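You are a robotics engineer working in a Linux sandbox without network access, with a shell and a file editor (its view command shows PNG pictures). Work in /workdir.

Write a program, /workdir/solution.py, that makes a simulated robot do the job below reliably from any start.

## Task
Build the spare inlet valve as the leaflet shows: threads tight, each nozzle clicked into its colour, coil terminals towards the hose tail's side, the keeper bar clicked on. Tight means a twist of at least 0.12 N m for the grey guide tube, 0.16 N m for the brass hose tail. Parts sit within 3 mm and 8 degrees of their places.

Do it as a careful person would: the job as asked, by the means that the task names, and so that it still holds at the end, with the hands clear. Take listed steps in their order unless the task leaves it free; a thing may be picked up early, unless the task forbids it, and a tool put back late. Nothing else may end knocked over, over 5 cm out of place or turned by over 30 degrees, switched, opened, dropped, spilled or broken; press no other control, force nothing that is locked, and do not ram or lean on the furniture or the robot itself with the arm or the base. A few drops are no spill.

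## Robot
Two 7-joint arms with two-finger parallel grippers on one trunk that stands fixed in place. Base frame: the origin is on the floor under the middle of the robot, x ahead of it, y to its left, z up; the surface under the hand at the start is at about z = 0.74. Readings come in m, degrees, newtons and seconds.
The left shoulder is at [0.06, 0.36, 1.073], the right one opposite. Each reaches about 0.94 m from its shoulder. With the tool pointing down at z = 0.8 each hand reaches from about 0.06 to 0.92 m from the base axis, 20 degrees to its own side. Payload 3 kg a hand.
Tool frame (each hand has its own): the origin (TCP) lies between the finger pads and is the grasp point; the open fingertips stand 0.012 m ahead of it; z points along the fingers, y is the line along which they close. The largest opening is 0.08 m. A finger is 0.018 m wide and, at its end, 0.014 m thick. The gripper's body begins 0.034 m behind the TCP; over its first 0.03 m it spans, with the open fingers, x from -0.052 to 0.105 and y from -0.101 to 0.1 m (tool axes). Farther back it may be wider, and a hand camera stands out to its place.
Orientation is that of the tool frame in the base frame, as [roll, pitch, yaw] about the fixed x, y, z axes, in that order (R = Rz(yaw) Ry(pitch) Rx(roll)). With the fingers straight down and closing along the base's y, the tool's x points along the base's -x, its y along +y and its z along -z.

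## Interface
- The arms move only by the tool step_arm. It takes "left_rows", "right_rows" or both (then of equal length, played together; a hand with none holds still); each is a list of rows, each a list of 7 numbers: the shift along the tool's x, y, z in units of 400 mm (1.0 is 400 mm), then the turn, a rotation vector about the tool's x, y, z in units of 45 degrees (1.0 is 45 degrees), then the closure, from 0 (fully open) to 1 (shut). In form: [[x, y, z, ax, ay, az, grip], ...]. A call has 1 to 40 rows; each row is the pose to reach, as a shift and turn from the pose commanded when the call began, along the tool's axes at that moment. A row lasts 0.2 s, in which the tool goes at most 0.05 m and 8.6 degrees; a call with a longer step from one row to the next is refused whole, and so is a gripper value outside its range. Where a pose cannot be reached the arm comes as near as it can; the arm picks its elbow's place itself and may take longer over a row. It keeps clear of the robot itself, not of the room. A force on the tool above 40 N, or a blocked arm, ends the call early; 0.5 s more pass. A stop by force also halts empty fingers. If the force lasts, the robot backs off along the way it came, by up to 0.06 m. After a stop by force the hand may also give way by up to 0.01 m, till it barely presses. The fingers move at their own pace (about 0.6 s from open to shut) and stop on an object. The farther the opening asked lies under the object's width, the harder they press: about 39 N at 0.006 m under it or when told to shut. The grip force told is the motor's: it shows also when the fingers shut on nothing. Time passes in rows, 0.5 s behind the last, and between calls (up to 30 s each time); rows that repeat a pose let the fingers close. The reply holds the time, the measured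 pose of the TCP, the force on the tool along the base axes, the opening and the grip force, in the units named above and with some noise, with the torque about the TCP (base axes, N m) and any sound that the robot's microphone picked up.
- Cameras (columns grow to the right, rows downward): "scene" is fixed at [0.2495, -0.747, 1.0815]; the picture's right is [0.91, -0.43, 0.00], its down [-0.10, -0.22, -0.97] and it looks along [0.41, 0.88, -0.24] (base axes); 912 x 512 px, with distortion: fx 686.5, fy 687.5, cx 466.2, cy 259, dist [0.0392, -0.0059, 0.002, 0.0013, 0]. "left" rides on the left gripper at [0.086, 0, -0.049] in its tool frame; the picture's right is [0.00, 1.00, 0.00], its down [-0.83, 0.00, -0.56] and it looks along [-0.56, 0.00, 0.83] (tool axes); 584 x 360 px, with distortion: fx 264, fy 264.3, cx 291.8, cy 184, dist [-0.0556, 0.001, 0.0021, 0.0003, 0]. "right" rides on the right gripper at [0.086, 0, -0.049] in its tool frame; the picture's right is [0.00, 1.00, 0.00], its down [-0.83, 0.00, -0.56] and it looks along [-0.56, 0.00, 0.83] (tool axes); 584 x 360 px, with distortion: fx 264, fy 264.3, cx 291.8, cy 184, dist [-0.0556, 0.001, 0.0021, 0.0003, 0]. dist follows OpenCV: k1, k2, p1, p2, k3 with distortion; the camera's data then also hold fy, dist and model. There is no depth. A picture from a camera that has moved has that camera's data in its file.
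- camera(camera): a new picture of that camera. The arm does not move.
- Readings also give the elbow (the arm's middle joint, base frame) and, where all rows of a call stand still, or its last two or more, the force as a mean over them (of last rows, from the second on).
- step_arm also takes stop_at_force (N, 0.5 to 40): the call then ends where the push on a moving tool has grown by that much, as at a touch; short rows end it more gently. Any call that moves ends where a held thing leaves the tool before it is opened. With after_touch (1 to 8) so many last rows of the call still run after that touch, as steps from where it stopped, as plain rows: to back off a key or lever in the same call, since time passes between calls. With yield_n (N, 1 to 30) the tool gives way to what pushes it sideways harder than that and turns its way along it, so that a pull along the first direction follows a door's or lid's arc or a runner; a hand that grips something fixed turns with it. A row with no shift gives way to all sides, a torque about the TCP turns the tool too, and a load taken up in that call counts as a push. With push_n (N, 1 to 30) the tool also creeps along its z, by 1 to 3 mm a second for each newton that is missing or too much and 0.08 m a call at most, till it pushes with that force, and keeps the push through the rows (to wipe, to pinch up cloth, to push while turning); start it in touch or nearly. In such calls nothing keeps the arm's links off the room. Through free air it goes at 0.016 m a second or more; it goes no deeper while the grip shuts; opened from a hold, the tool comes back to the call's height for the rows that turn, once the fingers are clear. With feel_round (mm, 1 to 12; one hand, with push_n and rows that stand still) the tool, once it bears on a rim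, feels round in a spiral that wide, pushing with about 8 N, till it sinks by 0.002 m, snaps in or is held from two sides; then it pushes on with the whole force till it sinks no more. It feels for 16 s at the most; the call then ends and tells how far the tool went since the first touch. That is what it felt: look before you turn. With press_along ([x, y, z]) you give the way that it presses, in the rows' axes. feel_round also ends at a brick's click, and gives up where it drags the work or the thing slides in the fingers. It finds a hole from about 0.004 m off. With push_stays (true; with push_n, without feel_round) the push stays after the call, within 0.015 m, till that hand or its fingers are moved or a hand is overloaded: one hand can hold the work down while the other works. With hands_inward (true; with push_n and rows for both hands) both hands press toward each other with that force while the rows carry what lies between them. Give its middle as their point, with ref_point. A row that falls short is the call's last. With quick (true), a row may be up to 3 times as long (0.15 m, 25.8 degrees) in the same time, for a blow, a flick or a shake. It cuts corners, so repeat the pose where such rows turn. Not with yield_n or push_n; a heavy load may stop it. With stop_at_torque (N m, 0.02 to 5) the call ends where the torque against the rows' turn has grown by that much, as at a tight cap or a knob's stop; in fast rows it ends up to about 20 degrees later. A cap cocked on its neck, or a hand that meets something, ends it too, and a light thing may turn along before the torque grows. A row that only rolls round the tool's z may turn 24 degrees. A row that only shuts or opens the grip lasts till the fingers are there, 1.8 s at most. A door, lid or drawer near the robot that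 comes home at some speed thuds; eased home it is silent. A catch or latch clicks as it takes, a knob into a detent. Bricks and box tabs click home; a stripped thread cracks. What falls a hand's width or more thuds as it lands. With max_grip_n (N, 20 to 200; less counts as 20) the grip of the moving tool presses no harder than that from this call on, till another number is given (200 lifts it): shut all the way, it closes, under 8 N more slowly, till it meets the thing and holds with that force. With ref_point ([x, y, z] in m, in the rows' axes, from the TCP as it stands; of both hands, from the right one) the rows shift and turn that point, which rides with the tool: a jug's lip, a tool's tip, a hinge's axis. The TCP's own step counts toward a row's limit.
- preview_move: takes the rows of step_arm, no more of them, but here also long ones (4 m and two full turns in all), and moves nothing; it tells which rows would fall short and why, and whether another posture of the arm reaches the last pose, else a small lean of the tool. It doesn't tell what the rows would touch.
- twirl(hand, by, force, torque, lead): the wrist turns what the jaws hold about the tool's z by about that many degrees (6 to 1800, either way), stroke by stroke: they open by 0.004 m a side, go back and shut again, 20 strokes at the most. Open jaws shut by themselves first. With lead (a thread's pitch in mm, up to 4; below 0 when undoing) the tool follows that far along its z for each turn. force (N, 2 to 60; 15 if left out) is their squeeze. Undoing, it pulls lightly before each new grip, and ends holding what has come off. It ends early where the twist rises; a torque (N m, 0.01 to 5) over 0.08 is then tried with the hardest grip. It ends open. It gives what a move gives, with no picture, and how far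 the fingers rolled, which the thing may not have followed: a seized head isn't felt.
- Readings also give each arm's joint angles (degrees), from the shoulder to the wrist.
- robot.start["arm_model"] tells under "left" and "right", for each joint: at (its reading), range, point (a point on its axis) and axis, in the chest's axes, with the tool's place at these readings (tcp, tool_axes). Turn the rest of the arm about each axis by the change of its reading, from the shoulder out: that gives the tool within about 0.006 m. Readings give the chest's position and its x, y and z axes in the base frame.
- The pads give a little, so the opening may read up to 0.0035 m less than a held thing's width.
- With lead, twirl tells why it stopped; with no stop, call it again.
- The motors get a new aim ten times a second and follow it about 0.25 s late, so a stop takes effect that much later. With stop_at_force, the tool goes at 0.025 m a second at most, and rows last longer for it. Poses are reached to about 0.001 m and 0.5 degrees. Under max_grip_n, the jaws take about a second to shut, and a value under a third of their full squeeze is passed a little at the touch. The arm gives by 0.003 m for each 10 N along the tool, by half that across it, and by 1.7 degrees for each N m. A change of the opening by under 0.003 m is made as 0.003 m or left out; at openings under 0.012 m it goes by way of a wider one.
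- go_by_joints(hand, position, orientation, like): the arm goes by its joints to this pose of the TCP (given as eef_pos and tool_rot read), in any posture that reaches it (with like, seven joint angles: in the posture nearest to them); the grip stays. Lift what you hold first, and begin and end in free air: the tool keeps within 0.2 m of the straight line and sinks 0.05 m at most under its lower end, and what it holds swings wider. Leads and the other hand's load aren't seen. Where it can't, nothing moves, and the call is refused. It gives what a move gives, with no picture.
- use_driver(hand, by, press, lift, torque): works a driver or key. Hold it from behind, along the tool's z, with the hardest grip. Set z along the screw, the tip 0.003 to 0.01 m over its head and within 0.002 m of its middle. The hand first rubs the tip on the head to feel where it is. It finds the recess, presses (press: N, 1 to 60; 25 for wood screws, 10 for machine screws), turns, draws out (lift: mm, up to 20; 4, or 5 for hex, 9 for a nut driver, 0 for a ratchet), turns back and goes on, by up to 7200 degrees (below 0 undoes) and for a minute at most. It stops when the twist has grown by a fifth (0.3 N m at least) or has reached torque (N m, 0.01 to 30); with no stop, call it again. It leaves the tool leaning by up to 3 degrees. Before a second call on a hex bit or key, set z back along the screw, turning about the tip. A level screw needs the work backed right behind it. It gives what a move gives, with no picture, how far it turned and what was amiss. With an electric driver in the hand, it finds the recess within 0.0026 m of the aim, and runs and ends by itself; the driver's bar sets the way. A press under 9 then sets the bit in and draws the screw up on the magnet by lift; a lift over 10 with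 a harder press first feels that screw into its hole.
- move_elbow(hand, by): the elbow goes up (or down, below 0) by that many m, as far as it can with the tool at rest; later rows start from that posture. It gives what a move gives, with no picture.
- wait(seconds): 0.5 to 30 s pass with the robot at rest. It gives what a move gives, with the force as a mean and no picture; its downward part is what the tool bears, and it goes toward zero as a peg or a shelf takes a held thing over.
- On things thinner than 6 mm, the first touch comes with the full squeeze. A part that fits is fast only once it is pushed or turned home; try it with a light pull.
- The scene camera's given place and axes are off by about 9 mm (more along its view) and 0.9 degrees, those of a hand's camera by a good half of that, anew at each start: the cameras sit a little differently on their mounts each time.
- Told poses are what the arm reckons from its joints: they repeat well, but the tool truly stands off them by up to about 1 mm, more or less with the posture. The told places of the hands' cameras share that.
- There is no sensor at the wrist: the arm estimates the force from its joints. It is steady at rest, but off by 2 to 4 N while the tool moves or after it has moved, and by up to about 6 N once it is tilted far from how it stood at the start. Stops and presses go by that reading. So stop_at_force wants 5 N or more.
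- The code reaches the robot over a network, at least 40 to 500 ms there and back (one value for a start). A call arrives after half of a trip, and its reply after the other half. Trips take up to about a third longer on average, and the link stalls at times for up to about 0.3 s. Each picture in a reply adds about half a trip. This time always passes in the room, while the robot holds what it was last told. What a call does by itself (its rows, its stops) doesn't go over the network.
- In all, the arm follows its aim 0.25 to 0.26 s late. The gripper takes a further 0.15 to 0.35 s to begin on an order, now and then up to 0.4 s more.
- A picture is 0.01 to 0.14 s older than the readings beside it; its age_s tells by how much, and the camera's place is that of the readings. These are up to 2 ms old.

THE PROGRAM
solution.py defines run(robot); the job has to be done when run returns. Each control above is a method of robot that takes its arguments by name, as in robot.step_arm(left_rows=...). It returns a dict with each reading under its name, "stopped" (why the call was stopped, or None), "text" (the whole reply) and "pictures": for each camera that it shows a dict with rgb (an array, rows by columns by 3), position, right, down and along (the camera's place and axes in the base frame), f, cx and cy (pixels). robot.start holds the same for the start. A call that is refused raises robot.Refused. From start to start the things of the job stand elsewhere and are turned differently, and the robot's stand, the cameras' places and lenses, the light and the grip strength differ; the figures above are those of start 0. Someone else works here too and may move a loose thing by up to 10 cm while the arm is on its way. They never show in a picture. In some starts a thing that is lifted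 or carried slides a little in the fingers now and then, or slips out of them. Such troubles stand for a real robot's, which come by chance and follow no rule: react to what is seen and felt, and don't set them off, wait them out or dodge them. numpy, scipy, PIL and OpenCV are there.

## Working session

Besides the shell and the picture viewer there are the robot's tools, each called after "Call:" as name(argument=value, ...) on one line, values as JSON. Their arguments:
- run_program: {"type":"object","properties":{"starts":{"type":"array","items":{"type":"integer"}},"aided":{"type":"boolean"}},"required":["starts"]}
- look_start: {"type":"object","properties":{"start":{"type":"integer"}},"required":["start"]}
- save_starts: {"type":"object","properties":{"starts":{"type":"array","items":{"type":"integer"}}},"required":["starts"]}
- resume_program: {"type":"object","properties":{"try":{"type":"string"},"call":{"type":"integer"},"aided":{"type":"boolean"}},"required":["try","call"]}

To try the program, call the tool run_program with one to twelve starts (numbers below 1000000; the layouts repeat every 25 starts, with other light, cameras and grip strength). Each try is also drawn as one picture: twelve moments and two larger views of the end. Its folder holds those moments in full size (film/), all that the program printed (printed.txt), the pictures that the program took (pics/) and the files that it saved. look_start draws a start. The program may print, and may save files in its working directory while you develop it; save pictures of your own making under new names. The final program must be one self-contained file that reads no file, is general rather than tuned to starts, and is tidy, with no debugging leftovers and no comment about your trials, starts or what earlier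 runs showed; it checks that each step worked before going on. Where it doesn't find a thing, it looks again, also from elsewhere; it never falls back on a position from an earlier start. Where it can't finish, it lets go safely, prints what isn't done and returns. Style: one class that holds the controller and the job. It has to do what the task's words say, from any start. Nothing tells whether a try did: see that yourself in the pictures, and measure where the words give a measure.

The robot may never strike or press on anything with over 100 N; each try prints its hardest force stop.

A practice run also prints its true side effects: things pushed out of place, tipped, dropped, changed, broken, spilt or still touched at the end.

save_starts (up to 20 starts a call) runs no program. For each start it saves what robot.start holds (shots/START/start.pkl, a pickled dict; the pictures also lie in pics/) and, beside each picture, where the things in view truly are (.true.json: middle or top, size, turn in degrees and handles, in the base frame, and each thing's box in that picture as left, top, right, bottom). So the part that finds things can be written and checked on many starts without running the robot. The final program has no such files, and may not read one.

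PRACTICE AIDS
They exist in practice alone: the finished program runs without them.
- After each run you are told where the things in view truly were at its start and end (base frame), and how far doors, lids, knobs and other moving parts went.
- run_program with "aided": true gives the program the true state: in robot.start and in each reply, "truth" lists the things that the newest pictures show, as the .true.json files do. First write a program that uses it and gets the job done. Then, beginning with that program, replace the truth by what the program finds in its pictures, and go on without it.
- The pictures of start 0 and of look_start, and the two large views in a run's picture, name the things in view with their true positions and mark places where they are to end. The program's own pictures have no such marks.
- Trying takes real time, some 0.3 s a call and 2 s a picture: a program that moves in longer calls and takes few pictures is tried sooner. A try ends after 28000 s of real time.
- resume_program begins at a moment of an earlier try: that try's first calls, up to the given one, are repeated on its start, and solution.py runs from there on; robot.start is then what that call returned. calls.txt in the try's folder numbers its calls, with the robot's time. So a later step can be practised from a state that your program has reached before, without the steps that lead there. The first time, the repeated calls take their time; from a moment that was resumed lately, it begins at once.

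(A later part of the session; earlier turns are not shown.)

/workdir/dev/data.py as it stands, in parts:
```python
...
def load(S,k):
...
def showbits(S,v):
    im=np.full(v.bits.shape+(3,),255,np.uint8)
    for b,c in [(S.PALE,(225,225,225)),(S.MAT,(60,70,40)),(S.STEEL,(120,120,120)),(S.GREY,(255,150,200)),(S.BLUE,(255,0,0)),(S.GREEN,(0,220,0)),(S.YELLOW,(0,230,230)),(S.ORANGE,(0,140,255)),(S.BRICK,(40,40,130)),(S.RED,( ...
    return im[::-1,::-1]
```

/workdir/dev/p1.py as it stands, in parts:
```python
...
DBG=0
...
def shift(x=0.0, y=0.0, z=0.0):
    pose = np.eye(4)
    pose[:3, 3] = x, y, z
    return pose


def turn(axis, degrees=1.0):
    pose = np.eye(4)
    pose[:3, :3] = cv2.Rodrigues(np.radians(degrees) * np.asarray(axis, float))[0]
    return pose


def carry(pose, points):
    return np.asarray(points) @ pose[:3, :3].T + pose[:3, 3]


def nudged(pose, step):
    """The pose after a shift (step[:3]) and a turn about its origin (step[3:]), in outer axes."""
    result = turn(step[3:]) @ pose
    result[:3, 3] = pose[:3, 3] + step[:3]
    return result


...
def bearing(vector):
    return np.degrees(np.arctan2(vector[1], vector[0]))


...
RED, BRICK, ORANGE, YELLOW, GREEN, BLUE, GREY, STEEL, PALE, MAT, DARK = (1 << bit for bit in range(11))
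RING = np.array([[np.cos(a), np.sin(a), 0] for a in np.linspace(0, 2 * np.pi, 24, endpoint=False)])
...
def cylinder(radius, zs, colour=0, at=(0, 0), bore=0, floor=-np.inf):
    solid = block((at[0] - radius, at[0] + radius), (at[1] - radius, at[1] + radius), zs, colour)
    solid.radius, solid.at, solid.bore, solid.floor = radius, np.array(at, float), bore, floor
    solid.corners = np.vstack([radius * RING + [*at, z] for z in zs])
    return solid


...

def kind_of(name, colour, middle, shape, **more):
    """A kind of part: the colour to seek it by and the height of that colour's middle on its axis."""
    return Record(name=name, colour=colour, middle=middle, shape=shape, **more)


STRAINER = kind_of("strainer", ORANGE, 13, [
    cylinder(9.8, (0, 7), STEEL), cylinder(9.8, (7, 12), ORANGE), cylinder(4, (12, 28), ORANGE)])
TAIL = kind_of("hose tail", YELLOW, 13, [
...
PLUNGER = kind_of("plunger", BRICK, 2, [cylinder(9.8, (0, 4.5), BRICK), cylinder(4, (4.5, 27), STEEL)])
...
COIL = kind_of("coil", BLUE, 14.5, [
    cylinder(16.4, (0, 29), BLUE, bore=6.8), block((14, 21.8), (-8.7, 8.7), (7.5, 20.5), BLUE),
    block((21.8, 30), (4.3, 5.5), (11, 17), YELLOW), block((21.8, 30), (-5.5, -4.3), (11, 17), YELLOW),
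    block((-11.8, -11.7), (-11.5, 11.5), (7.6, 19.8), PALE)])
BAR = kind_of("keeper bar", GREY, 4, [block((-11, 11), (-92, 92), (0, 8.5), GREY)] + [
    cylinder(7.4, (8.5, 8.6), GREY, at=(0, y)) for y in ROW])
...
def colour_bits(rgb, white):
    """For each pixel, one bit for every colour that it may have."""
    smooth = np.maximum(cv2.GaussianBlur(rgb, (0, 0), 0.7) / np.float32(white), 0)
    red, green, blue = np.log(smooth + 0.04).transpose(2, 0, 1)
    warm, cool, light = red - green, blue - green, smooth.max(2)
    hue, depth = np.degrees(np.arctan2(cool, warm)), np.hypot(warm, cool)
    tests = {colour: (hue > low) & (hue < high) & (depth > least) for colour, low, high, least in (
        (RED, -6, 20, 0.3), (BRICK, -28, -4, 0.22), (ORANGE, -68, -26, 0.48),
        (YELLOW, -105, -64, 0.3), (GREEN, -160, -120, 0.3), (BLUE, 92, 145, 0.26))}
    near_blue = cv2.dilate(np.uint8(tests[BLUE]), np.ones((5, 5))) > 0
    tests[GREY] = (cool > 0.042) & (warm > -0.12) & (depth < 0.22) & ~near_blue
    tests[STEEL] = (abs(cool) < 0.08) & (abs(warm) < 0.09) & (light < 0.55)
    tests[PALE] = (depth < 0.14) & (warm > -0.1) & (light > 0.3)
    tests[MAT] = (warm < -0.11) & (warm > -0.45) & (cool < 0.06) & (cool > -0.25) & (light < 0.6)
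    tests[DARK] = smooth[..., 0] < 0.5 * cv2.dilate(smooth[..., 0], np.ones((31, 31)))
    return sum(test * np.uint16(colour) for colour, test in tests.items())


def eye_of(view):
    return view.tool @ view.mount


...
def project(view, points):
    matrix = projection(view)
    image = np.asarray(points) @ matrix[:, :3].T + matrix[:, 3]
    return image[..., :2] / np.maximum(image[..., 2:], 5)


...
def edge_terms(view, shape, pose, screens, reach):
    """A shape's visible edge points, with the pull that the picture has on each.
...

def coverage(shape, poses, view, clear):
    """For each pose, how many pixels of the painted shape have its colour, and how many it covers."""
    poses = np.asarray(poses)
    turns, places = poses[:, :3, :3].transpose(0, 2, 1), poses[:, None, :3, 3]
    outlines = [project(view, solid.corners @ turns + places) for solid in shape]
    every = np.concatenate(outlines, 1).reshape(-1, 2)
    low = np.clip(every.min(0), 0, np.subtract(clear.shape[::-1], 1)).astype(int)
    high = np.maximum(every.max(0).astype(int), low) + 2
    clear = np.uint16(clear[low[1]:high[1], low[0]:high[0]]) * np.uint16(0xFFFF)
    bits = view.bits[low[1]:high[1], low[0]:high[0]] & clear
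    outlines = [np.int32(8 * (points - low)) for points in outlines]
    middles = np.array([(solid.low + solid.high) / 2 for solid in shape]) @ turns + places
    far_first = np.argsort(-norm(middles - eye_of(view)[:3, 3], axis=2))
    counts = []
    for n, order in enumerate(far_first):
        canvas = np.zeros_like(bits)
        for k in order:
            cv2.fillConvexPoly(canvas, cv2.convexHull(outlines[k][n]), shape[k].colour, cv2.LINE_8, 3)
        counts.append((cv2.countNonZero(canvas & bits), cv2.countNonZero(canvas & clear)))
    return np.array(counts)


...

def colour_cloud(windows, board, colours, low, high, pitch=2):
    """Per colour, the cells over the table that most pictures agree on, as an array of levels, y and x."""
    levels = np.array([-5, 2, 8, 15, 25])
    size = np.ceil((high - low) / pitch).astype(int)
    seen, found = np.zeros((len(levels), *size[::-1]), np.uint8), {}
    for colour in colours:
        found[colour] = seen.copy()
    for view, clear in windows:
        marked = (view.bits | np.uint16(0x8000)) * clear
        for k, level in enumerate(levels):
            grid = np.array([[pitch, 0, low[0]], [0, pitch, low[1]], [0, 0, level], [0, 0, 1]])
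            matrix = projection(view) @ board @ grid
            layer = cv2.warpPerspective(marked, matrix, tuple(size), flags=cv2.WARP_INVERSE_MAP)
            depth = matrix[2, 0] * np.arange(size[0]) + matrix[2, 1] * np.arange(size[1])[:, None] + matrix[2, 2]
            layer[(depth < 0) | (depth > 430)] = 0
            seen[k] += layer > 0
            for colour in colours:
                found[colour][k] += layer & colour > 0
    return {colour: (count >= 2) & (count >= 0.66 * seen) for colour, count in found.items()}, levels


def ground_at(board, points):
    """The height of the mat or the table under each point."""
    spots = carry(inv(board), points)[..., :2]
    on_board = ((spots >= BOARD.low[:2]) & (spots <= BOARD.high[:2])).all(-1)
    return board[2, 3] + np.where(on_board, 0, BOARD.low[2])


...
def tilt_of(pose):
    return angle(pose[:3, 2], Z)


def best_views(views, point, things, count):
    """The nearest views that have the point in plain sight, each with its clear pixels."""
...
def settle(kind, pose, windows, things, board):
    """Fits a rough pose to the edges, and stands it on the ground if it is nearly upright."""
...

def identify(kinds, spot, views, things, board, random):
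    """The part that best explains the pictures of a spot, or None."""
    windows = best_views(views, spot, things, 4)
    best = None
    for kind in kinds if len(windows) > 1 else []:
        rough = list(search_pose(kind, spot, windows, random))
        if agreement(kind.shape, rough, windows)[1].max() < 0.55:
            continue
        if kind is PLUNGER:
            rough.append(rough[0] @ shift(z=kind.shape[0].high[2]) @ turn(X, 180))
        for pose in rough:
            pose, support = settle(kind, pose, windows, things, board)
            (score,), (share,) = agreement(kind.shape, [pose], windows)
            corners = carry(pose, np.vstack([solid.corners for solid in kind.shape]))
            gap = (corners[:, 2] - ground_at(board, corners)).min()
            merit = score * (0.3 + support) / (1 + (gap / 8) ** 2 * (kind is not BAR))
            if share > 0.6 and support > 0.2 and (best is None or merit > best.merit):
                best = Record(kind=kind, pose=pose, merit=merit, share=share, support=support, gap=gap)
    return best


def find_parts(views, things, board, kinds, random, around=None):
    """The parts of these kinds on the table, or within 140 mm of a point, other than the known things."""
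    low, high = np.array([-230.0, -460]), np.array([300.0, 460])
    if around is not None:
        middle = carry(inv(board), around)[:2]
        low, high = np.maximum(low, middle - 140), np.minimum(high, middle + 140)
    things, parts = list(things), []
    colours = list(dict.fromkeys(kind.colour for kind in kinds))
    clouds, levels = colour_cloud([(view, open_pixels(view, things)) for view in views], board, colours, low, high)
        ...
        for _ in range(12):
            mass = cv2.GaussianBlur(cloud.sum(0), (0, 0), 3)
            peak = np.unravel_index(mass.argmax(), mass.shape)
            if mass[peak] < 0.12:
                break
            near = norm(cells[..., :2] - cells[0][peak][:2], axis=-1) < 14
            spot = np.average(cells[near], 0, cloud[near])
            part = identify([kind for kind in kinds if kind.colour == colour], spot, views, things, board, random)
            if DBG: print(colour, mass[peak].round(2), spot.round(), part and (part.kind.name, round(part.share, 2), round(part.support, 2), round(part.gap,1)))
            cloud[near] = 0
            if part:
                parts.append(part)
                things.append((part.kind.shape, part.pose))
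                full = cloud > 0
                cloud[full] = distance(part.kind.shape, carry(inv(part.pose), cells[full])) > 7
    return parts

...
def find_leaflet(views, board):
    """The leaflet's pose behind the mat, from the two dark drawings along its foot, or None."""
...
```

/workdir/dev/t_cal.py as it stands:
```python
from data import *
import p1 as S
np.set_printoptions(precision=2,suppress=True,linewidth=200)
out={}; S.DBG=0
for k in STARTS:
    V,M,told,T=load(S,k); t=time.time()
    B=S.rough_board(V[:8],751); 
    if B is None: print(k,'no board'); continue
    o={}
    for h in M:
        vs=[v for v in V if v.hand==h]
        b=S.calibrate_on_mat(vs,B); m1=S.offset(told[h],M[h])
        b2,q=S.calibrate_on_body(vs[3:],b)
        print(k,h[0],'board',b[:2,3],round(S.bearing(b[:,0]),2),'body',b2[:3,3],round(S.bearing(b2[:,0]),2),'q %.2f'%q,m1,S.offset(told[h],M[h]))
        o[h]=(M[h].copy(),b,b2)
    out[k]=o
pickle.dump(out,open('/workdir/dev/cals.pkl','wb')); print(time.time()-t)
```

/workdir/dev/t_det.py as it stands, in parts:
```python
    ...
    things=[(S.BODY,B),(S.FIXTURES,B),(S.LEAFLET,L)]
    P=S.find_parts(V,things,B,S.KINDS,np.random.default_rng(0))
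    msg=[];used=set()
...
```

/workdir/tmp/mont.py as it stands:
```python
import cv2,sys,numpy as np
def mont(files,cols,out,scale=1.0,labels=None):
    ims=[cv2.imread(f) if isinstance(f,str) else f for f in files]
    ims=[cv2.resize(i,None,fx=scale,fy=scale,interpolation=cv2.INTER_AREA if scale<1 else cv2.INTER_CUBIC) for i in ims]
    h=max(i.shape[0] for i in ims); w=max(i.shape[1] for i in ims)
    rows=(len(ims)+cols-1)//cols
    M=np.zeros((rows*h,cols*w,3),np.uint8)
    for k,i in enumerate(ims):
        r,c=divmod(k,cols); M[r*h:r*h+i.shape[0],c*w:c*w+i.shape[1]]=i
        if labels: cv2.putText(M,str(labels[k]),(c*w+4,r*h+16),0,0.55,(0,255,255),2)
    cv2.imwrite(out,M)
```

View /workdir/tmp/a.png

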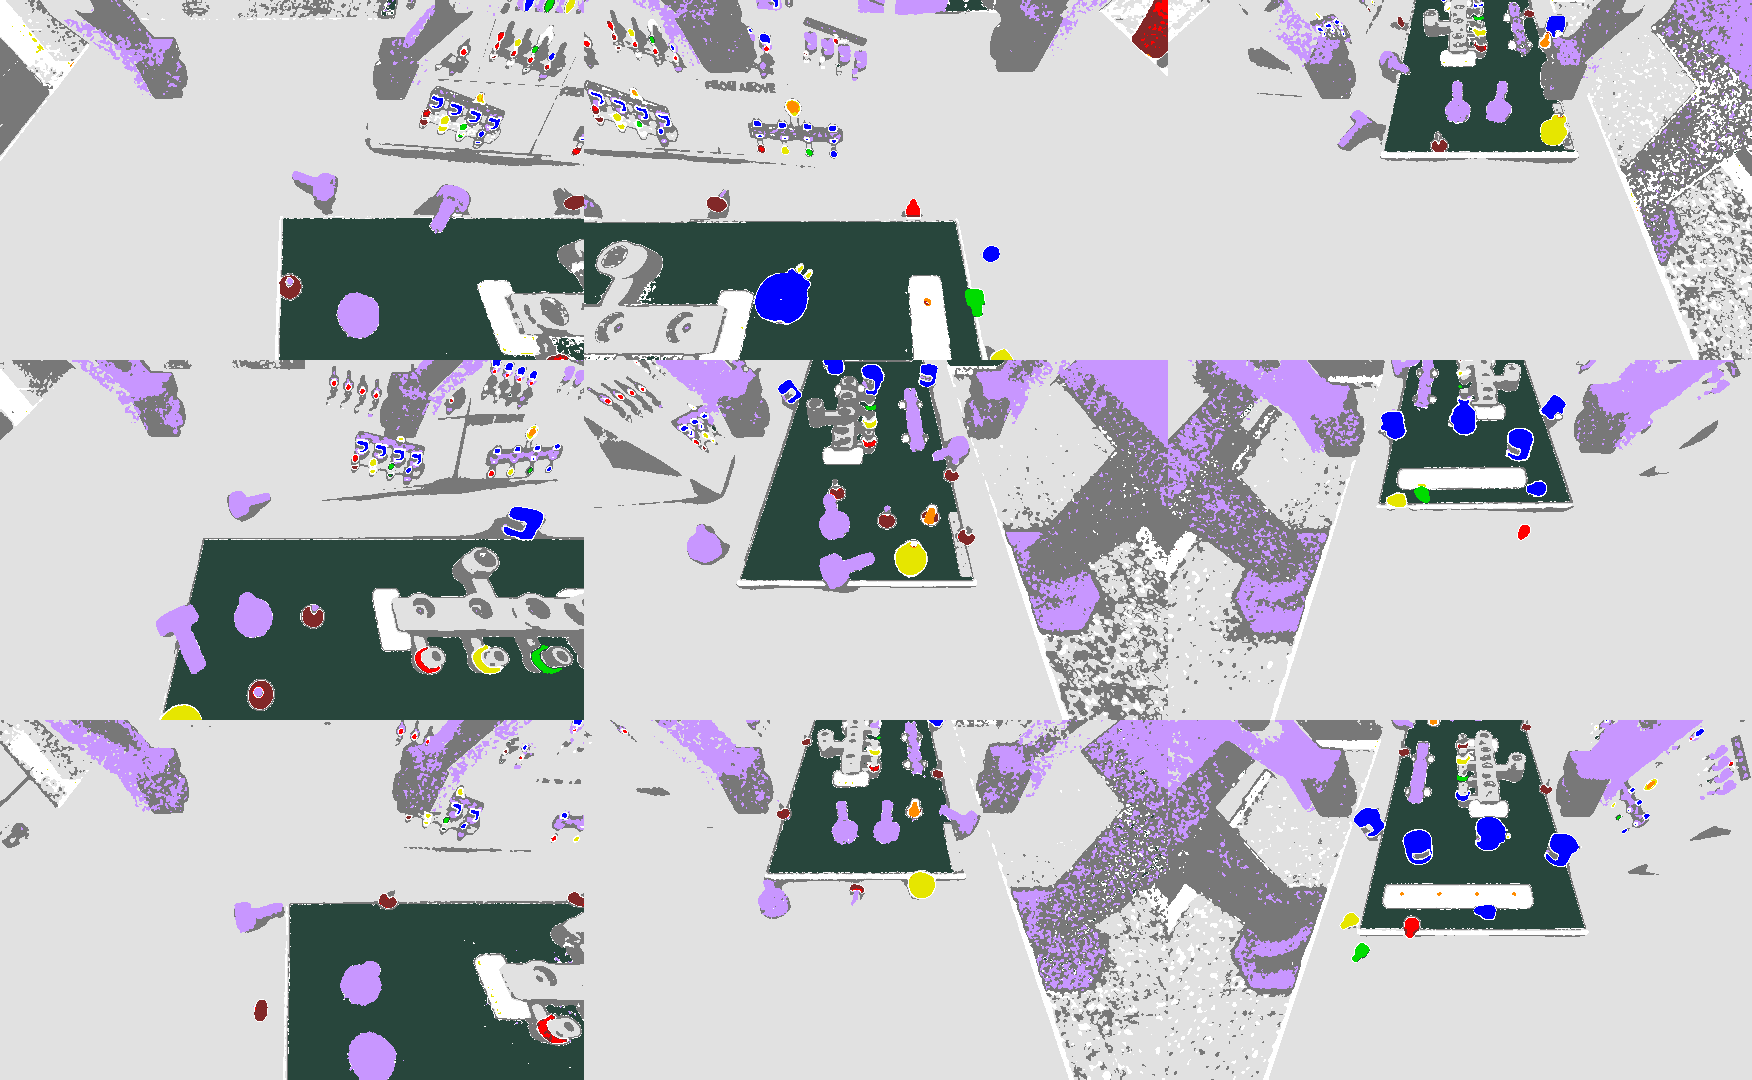

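```bash
cd /workdir && python3 - <<'E'
s=open('dev/p1.py').read()
s=s.replace('''    tests = {colour: (hue > low) & (hue < high) & (depth > least) for colour, low, high, least in (
        (RED, -6, 20, 0.3), (BRICK, -28, -4, 0.22), (ORANGE, -68, -26, 0.48),
        (YELLOW, -105, -64, 0.3), (GREEN, -160, -120, 0.3), (BLUE, 92, 145, 0.26))}
    near_blue = cv2.dilate(np.uint8(tests[BLUE]), np.ones((5, 5))) > 0
''','''    tint = light - smooth.min(2)
    inner = (tint > 0.45 * cv2.dilate(tint, np.ones((5, 5)))) | (depth > 0.6)
    tests = {colour: inner & (hue > low) & (hue < high) & (depth > least) for colour, low, high, least in (
        (RED, -6, 20, 0.2), (BRICK, -30, -4, 0.16), (ORANGE, -68, -26, 0.42),
        (YELLOW, -105, -64, 0.2), (GREEN, -160, -120, 0.22), (BLUE, 92, 145, 0.2))}
    near_blue = cv2.dilate(np.uint8(tests[BLUE] & (depth > 0.3)), np.ones((5, 5))) > 0
''')
a=s.index("def coverage(");b=s.index("def colour_cloud(")
s=s[:a]+'''def cover(shape, poses, windows, cell, moves=np.zeros((1, 3))):
    """How well a shape covers its colours in some (view, clear pixels) pairs.

    Returns the right less the wrong area for each pose and each move of it, and the whole area for each pose.
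    """
    poses = np.asarray(poses)
    turns, places = poses[:, :3, :3].transpose(0, 2, 1), poses[:, None, :3, 3]
    middles = np.array([(solid.low + solid.high) / 2 for solid in shape]) @ turns + places
    middle = middles.mean((0, 1))
    colours = np.array(list({solid.colour for solid in shape}), np.uint16)
    scores, areas = np.zeros((len(poses), len(moves))), np.zeros(len(poses))
    for view, clear in windows:
        eye = eye_of(view)
        zoom = max((middle - eye[:3, 3]) @ eye[:3, 2], 30) / view.lens[0, 0] / cell
        outlines = [zoom * project(view, solid.corners @ turns + places) for solid in shape]
        every = np.concatenate(outlines, 1).reshape(-1, 2)
        low = every.min(0)
        size = np.minimum(np.ptp(every, axis=0), 250).astype(int) + 2
        slides = zoom * (project(view, middle + moves) - project(view, middle))
        rim = int(min(abs(slides).max(), 100)) + 1
        crop = np.c_[np.eye(2) * zoom, rim - low], tuple(size + 2 * rim)
        bits, seen = (cv2.warpAffine(layer, *crop, flags=cv2.INTER_NEAREST) for layer in (view.bits, clear))
        gains = np.float32(np.where(bits[..., None] & colours, 1, -1) * seen[..., None])
        for n, order in enumerate(np.argsort(-norm(middles - eye[:3, 3], axis=2))):
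            canvas = np.zeros(size[::-1], np.uint16)
            for k in order:
                hull = cv2.convexHull(np.int32(8 * (outlines[k][n] - low)))
                cv2.fillConvexPoly(canvas, hull, shape[k].colour, cv2.LINE_8, 3)
            matches = cv2.matchTemplate(gains, np.float32(canvas[..., None] == colours), cv2.TM_CCORR)
            scores[n] += cv2.remap(matches, np.float32(slides + rim)[None], None, cv2.INTER_LINEAR)[0]
            areas[n] += seen[rim:-rim, rim:-rim][canvas > 0].sum()
    return scores * cell ** 2, areas * cell ** 2


def share_covered(kind, pose, windows):
    """The area by which the pictures bear a part's colours out, and which share of the part that is."""
    scores, areas = cover(kind.shape, [pose], windows, kind.size / 60)
    return scores[0, 0], (scores[0, 0] + areas[0]) / max(2 * areas[0], 100)


def attitudes(kind):
    """The ways in which a part may stand, lean or lie."""
    if kind is BAR:
        return [turn(Z, yaw) for yaw in range(-90, 90, 6)]
    tilts, spins = ((0, 25, 90), range(0, 360, 45)) if kind is COIL else ((0, 25, 75, 90, 105, 120, 180), [0])
    return [turn(Z, yaw) @ turn(Y, tilt) @ turn(Z, spin) for tilt in tilts
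            for yaw in (range(0, 360, 30 if kind is not COIL else 45) if tilt % 180 else [0]) for spin in spins]


def footing(kind, pose, board):
    """From 1 for a part that rests on the ground to 0 for one far above or below it."""
    points = carry(pose, kind.skin)
    gap = (points[:, 2] - ground_at(board, points)).min()
    return 0.8 + 0.2 / (1 + (gap / 3) ** 2) if gap > 0 else 1 / (1 + (gap / 8) ** 2)


def search_pose(kind, spot, windows, board):
    """The few poses near a spot in which a part's shape best covers its colours in the pictures."""
    down = shift(z=-kind.middle)

    def best_of(poses, cells, reach, count):
        cell = kind.size / cells
        steps = np.linspace(-reach, reach, 2 * min(int(reach / cell), 12) + 1)
        moves = np.array(list(itertools.product(steps, steps, steps[abs(steps) < 14])))
        scores = cover(kind.shape, np.array(poses) @ down, windows, cell, moves)[0]
        poses = [shift(*moves[row.argmax()]) @ pose for pose, row in zip(poses, scores)]
        merits = [row.max() * footing(kind, pose @ down, board) for pose, row in zip(poses, scores)]
        return [poses[k] for k in np.argsort(merits)[::-1][:count]]

    found = []
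    for pose in best_of([shift(*spot) @ attitude for attitude in attitudes(kind)], 18,
                        kind.size * (1 if kind is BAR else 0.5), 3):
        for degrees, cells in ((14, 24), (7, 32)):
            axes = [Z / 3] if kind is BAR else pose[:3, :3].T[:2 + (kind is COIL)]
            tips = itertools.product((0, -degrees, degrees), repeat=len(axes))
            pose, = best_of([nudged(pose, np.r_[0, 0, 0, np.dot(tip, axes)]) for tip in tips],
                            cells, kind.size * degrees / 70, 1)
        found.append(pose @ down)
    return found


'''+s[b:]
a=s.index("def identify(");b=s.index("def find_parts(")
s=s[:a]+'''def identify(kinds, spot, views, things, board):
    """The part that best explains the pictures of a spot, or None."""
    windows = best_views(views, spot, things, 4)
    best = None
    for kind in kinds if len(windows) > 1 else []:
        rough = search_pose(kind, spot, windows, board)
        if kind is PLUNGER:
            rough.append(rough[0] @ shift(z=kind.shape[0].high[2]) @ turn(X, 180))
        for pose in rough:
            if share_covered(kind, pose, windows)[1] > 0.45:
                pose, support = settle(kind, pose, windows, things, board)
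                area, share = share_covered(kind, pose, windows)
                merit = (area / share if False else area) * (0.2 + support) * footing(kind, pose, board)
                if DBG>1: print('    ',kind.name,round(area),round(share,2),round(support,2),round(footing(kind,pose,board),2),round(tilt_of(pose)),round(bearing(pose[:,2])))
                if share > 0.6 and support > 0.2 and (best is None or merit > best.merit):
                    best = Record(kind=kind, pose=pose, merit=merit, share=share, support=support)
    return best


'''+s[b:]
s=s.replace("def find_parts(views, things, board, kinds, random, around=None)","def find_parts(views, things, board, kinds, around=None)").replace("spot, views, things, board, random)","spot, views, things, board)").replace(", round(part.gap,1)","")
s=s.replace('''    return Record(name=name, colour=colour, middle=middle, shape=shape, **more)
''','''    skin = skin_of(shape)
    return Record(name=name, colour=colour, middle=middle, shape=shape, skin=skin,
                  size=norm(skin - middle * Z, axis=1).max(), **more)
''').replace('''def kind_of(''','''def skin_of(shape, pitch=4):
    """Points spread over a shape's surface."""
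    points = []
    for solid in shape:
        xs, ys, zs = (np.linspace(low, high, int((high - low) / pitch) + 2)
                      for low, high in zip(solid.low, solid.high))
        if solid.radius:
            points += [radius * RING[::1 + (radius < 9)] + [*solid.at, z] for z in zs
                       for radius in (np.arange(solid.radius, 0, -6) if z in zs[[0, -1]] else [solid.radius])]
        else:
            grid = np.array(list(itertools.product(xs, ys, zs)))
            points.append(grid[((grid == solid.low) | (grid == solid.high)).any(1)])
    return np.vstack(points)


def kind_of(''')
open('dev/p1.py','w').write(s)
E
sed -i 's/S.KINDS,np.random.default_rng(0))/S.KINDS)/; s/if a!=.v.\]/if a[0]!="v"]/; s/S.DBG=.v. in sys.argv/S.DBG=("v" in sys.argv)+2*("vv" in sys.argv)/' dev/t_det.py; sed -i 's/round(part.share, 2), round(part.support, 2)/"%.2f %.2f"%(part.share,part.support)/' dev/p1.py; python3 dev/t_det.py 27 v
```

```text
leaflet 74.07856
64 4.65 [658. 196. 760.] ('guide tube', '0.93 0.36')
64 4.59 [598. 196. 759.] ('guide tube', '0.86 0.50')
64 3.7 [778.  69. 759.] ('guide tube', '0.80 0.38')
64 3.34 [542. -42. 762.] None
64 2.51 [542.  23. 763.] ('keeper bar', '0.62 0.68')
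64 1.45 [793. 212. 760.] None
64 0.96 [812. 241. 756.] None
64 0.83 [544. -86. 771.] None
64 0.81 [806. 222. 758.] None
64 0.73 [542.   2. 764.] None
64 0.71 [541. -64. 760.] None
64 0.69 [592. 166. 775.] None
32 4.88 [ 603. -238.  760.] ('coil', '0.92 0.52')
32 4.73 [ 501. -228.  760.] ('coil', '0.86 0.53')
32 4.35 [464. -55. 758.] ('coil', '0.88 0.52')
32 4.32 [ 690. -188.  762.] ('coil', '0.91 0.43')
32 1.64 [ 723. -374.  753.] ('blue nozzle', '0.77 0.43')
32 0.94 [433. -81. 748.] None
32 0.45 [ 675. -156.  767.] None
32 0.34 [ 507. -251.  763.] None
32 0.25 [ 658. -147.  776.] None
32 0.2 [436. -66. 750.] None
32 0.18 [ 684. -211.  764.] None
32 0.15 [ 614. -259.  758.] None
8 4.73 [526. 240. 760.] ('hose tail', '0.83 0.45')
8 1.23 [ 637. -364.  750.] ('yellow nozzle', '0.90 0.53')
8 0.47 [523. 259. 775.] None
4 1.99 [498.  17. 762.] ('strainer', '0.74 0.37')
2 1.87 [778. -84. 752.] ('plunger', '0.84 0.48')
2 1.37 [494. 130. 753.] ('plunger', '0.73 0.48')
2 1.25 [ 507. -113.  752.] ('plunger', '0.64 0.47')
2 1.03 [683. 257. 754.] ('plunger', '0.64 0.50')
2 0.27 [ 766. -301.  749.] None
1 0.97 [ 774. -302.  750.] ('red nozzle', '0.67 0.34')
16 2.35 [ 681. -348.  758.] ('green nozzle', '0.88 0.45')
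27 0.5 30.7s [1, 4, 3, 1, 1, 4, 1, 1, 1, 1] BAD min share 0.62 sup 0.34 ['red nozzle d3.5 tilt 90+37 yaw+0', 'MISSING grey guide tube [806. 231. 753.]']
```

```bash
cd /workdir && cat >> dev/data.py <<'E'
def crops(S,windows,spot,things=(),r=45,out=200):
    a=[];b=[]
    for v,clear in windows:
        c=S.project(v,spot); d=S.norm(S.eye_of(v)[:3,3]-spot); z=out/(2*r*264/d)
        A=np.array([[z,0,out/2-z*c[0]],[0,z,out/2-z*c[1]]])
        im=cv2.warpAffine(np.uint8(np.clip(255*(np.maximum(v.rgb[...,::-1],0)/v.white[::-1]*.85)**.8,0,255)),A,(out,out),flags=cv2.INTER_CUBIC)
        m=np.ascontiguousarray(showbits(S,v)[::-1,::-1]); m[clear==0]//=3; m=cv2.warpAffine(m,A,(out,out),flags=cv2.INTER_NEAREST)
        for sh,P in things:
            for q in (S.project(v,S.edge_terms(v,sh,P,[],2)[0])@A[:,:2].T+A[:,2]).round().astype(int):
                if (q>=0).all(): im[q[1]:q[1]+2,q[0]:q[0]+2]=(255,0,255)
        a.append(im);b.append(m)
    return a,b
E
cat > dev/t_one.py <<'E'
from data import *
import p1 as S
C=pickle.load(open('/workdir/dev/cals.pkl','rb')); S.DBG=2; ims=[]
for a in sys.argv[1:]:
    k,n,x,y=a.split(','); k=int(k); spot=np.array([float(x),float(y),755])
    V,M,told,T=load(S,k)
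    for h in M: M[h][:]=C[k][h][0]
    B=C[k]['left'][2]; things=[(S.BODY,B),(S.FIXTURES,B),(S.LEAFLET,S.find_leaflet(V,B))]
    kind=[q for q in S.KINDS if n in q.name][0]; spot[2]=S.ground_at(B,spot)+min(kind.size*.5,14)
    W=S.best_views(V,spot,things,4); p=S.identify([kind],spot,V,things,B)
    P=p.pose if p else S.search_pose(kind,spot,W,B)[0]
    a,b=crops(S,W,spot,[(kind.shape,P)],kind.size*1.4); pad=[a[0]*0]*(4-len(a)); ims+=a+pad+b+pad
mont(ims,8,'/workdir/tmp/a.png')
E
python3 dev/t_one.py 27,tube,800,220 27,red,774,-302 27,plun,507,-113 27,stra,498,17 27,blue,723,-374
```

```text
leaflet 74.07856
     guide tube -549 0.45 0.33 0.18 126 39
leaflet 74.07856
     red nozzle 386 0.69 0.32 0.94 113 -42
     red nozzle 353 0.68 0.28 0.98 124 -43
     red nozzle 382 0.69 0.31 0.95 113 -43
leaflet 74.07856
     plunger 468 0.66 0.13 0.41 86 -16
     plunger 520 0.64 0.47 1.0 0 70
     plunger 449 0.65 0.14 0.41 75 -18
leaflet 74.07856
     strainer 1128 0.74 0.36 1.0 0 23
     strainer 1125 0.74 0.36 1.0 0 17
     strainer 1120 0.74 0.36 1.0 0 25
leaflet 74.07856
     blue nozzle 548 0.77 0.43 1.0 171 -28
     blue nozzle 544 0.77 0.43 0.74 17 124
     blue nozzle 528 0.76 0.44 0.78 20 125
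```

View /workdir/tmp/a.png

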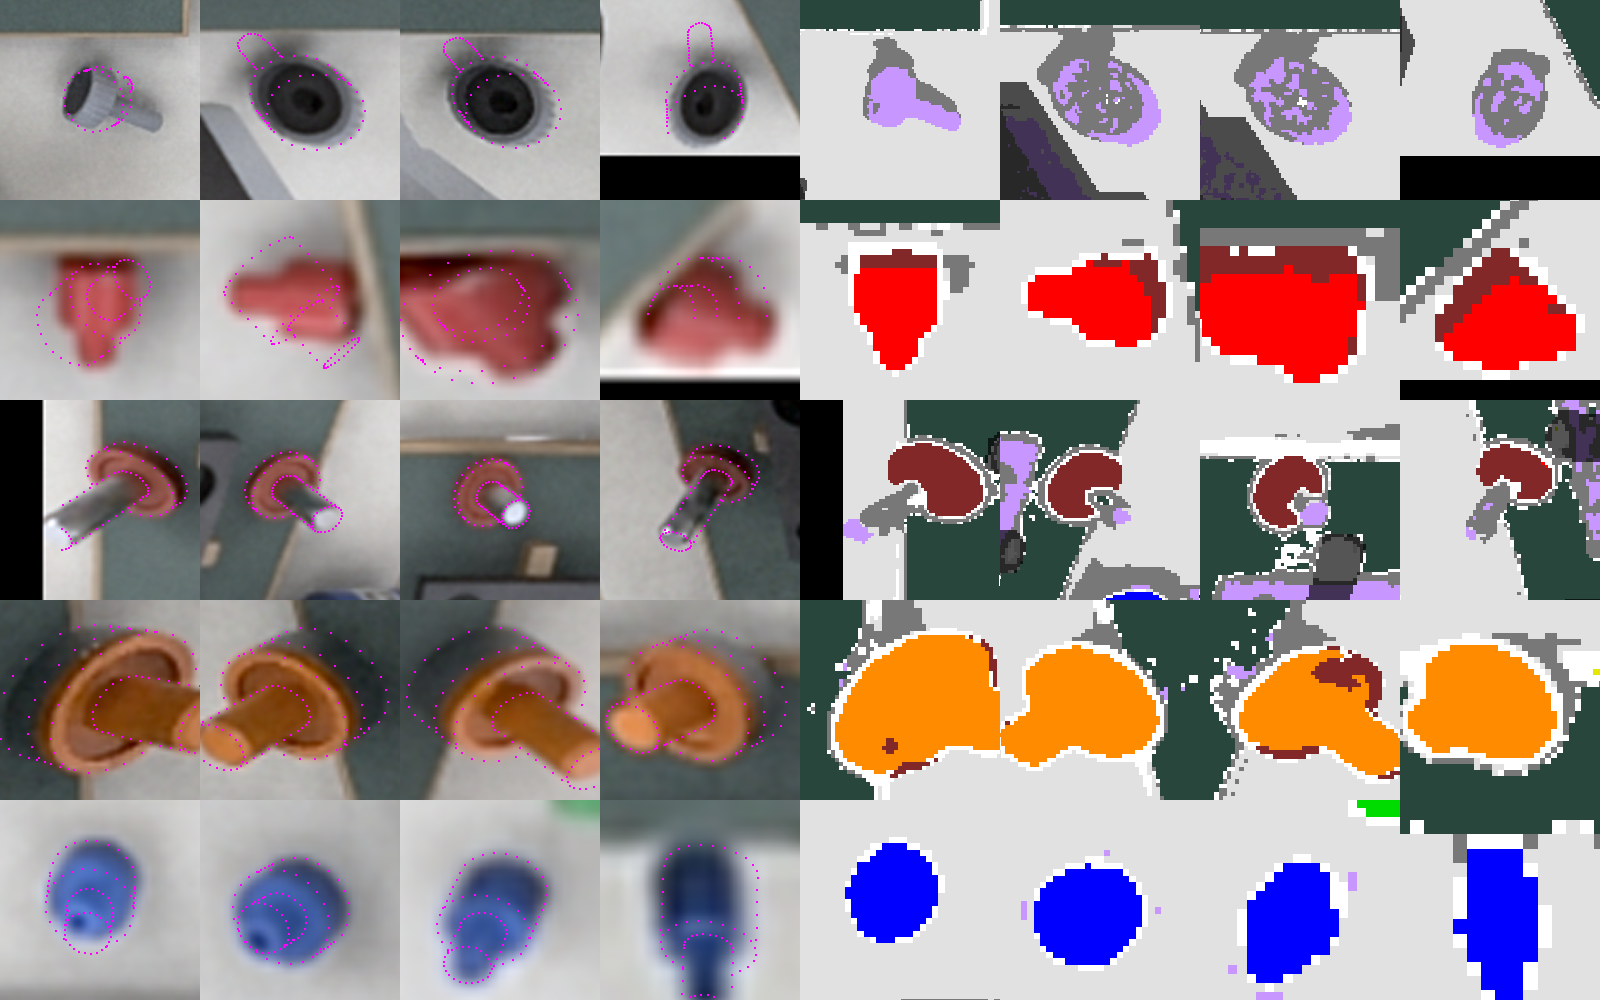

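```bash
cd /workdir
python3 - <<'E'
s=open('dev/p1.py').read()
s=s.replace("tint > 0.45 * cv2.dilate","tint > 0.36 * cv2.dilate")
s=s.replace("(RED, -6, 20, 0.2), (BRICK, -30, -4, 0.16)","(RED, -8, 20, 0.2), (BRICK, -30, -3, 0.16)")
s=s.replace('''    tests[GREY] = (cool > 0.042) & (warm > -0.12) & (depth < 0.22) & ~near_blue
''','''    tests[RED] |= tests[BRICK] & (cv2.dilate(np.uint8(tests[RED] & (depth > 0.7)), np.ones((7, 7))) > 0)
    tests[GREY] = (cool > np.where(light < 0.2, -0.04, 0.042)) & (warm > -0.11) & (depth < 0.22) & ~near_blue
''')
s=s.replace("cylinder(9.8, (0, 7), STEEL), cylinder(9.8, (7, 12), ORANGE)","cylinder(9.8, (0, 8.5)), cylinder(9.8, (8.5, 12), ORANGE)")
s=s.replace("def cover(shape, poses, windows, cell, moves=np.zeros((1, 3))):","def cover(kind, poses, windows, cell, moves=np.zeros((1, 3))):")
s=s.replace('''    poses = np.asarray(poses)
    turns, places''','''    shape, poses = [solid for solid in kind.shape if solid.colour], np.asarray(poses)
    turns, places''')
s=s.replace('''    scores, areas = np.zeros((len(poses), len(moves))), np.zeros(len(poses))''','''    weights = np.where(colours == kind.colour, 1, 0.6)
    scores, areas = np.zeros((len(poses), len(moves))), np.zeros((len(poses), 2))''')
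s=s.replace("np.where(bits[..., None] & colours, 1, -1) * seen","np.where(bits[..., None] & colours, weights, -0.6 * weights) * seen")
s=s.replace('''            areas[n] += seen[rim:-rim, rim:-rim][canvas > 0].sum()
    return scores * cell ** 2, areas * cell ** 2''','''            main = (canvas == kind.colour) & (seen[rim:-rim, rim:-rim] > 0)
            areas[n] += np.count_nonzero(bits[rim:-rim, rim:-rim][main] & kind.colour), main.sum()
    return scores * cell ** 2, areas[:, 0] / np.maximum(areas[:, 1], 60 / cell ** 2)''')
s=s.replace('''    scores, areas = cover(kind.shape, [pose], windows, kind.size / 60)
    return scores[0, 0], (scores[0, 0] + areas[0]) / max(2 * areas[0], 100)''','''    scores, shares = cover(kind, [pose], windows, kind.size / 60)
    return scores[0, 0], shares[0]''')
s=s.replace("cover(kind.shape, np.array(poses)","cover(kind, np.array(poses)")
s=s.replace("(area / share if False else area)","area")
open('dev/p1.py','w').write(s)
E
(python3 dev/t_det.py 0 1 27 3 4 5 > tmp/o1 & python3 dev/t_det.py 6 7 8 9 10 11 > tmp/o2; wait; cat tmp/o1 tmp/o2)
```

```text
0 0.4 30.2s [1, 4, 4, 1, 1, 4, 1, 1, 1, 1] OK min share 0.79 sup 0.39 ['green nozzle d0.9 tilt 90-15 yaw+0']
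1 0.4 28.7s [1, 4, 4, 1, 1, 4, 1, 1, 0, 1] BAD min share 0.63 sup 0.22 ['MISSING blue solenoid coil [ 593. -284.  766.]', 'MISSING green flow nozzle [ 888. -309.  747.]', 'guide tube d1.8 tilt 90+0 yaw+0']
27 0.4 28.8s [1, 4, 4, 1, 1, 4, 1, 1, 1, 1] OK min share 0.79 sup 0.30 []
3 0.5 30.0s [1, 4, 4, 1, 1, 4, 1, 1, 1, 1] OK min share 0.82 sup 0.42 ['green nozzle d0.4 tilt 90+6 yaw+0', 'guide tube d2.1 tilt 90+0 yaw+0']
4 0.4 28.0s [1, 4, 4, 1, 1, 4, 1, 1, 1, 1] OK min share 0.73 sup 0.38 []
5 0.5 33.0s [1, 4, 4, 1, 1, 4, 1, 1, 1, 1] OK min share 0.72 sup 0.43 ['guide tube d2.0 tilt 91-0 yaw+0', 'green nozzle d1.9 tilt 90-1 yaw+0']
6 0.4 34.9s [1, 4, 4, 1, 1, 4, 1, 1, 1, 1] OK min share 0.77 sup 0.33 ['red nozzle d0.8 tilt 90-6 yaw+0']
7 0.4 31.2s [1, 4, 4, 1, 1, 4, 1, 1, 1, 1] OK min share 0.74 sup 0.39 ['plunger d1.8 tilt 106+1 yaw+0']
8 0.4 32.3s [1, 4, 4, 1, 1, 4, 1, 1, 1, 1] OK min share 0.78 sup 0.40 []
9 0.4 33.6s [1, 4, 4, 1, 1, 4, 1, 1, 1, 1] OK min share 0.78 sup 0.38 ['yellow nozzle d1.8 tilt 90+2 yaw+0']
10 0.5 31.7s [1, 4, 4, 1, 1, 4, 1, 1, 1, 1] OK min share 0.77 sup 0.32 ['plunger d2.5 tilt 106-3 yaw+0', 'guide tube d2.4 tilt 105-1 yaw+0']
11 0.5 32.4s [1, 4, 4, 1, 1, 4, 1, 1, 1, 1] OK min share 0.74 sup 0.31 ['coil d0.6 tilt 0+0 yaw-7', 'guide tube d2.2 tilt 105-5 yaw+0', 'red nozzle d1.3 tilt 90-6 yaw+0']
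```

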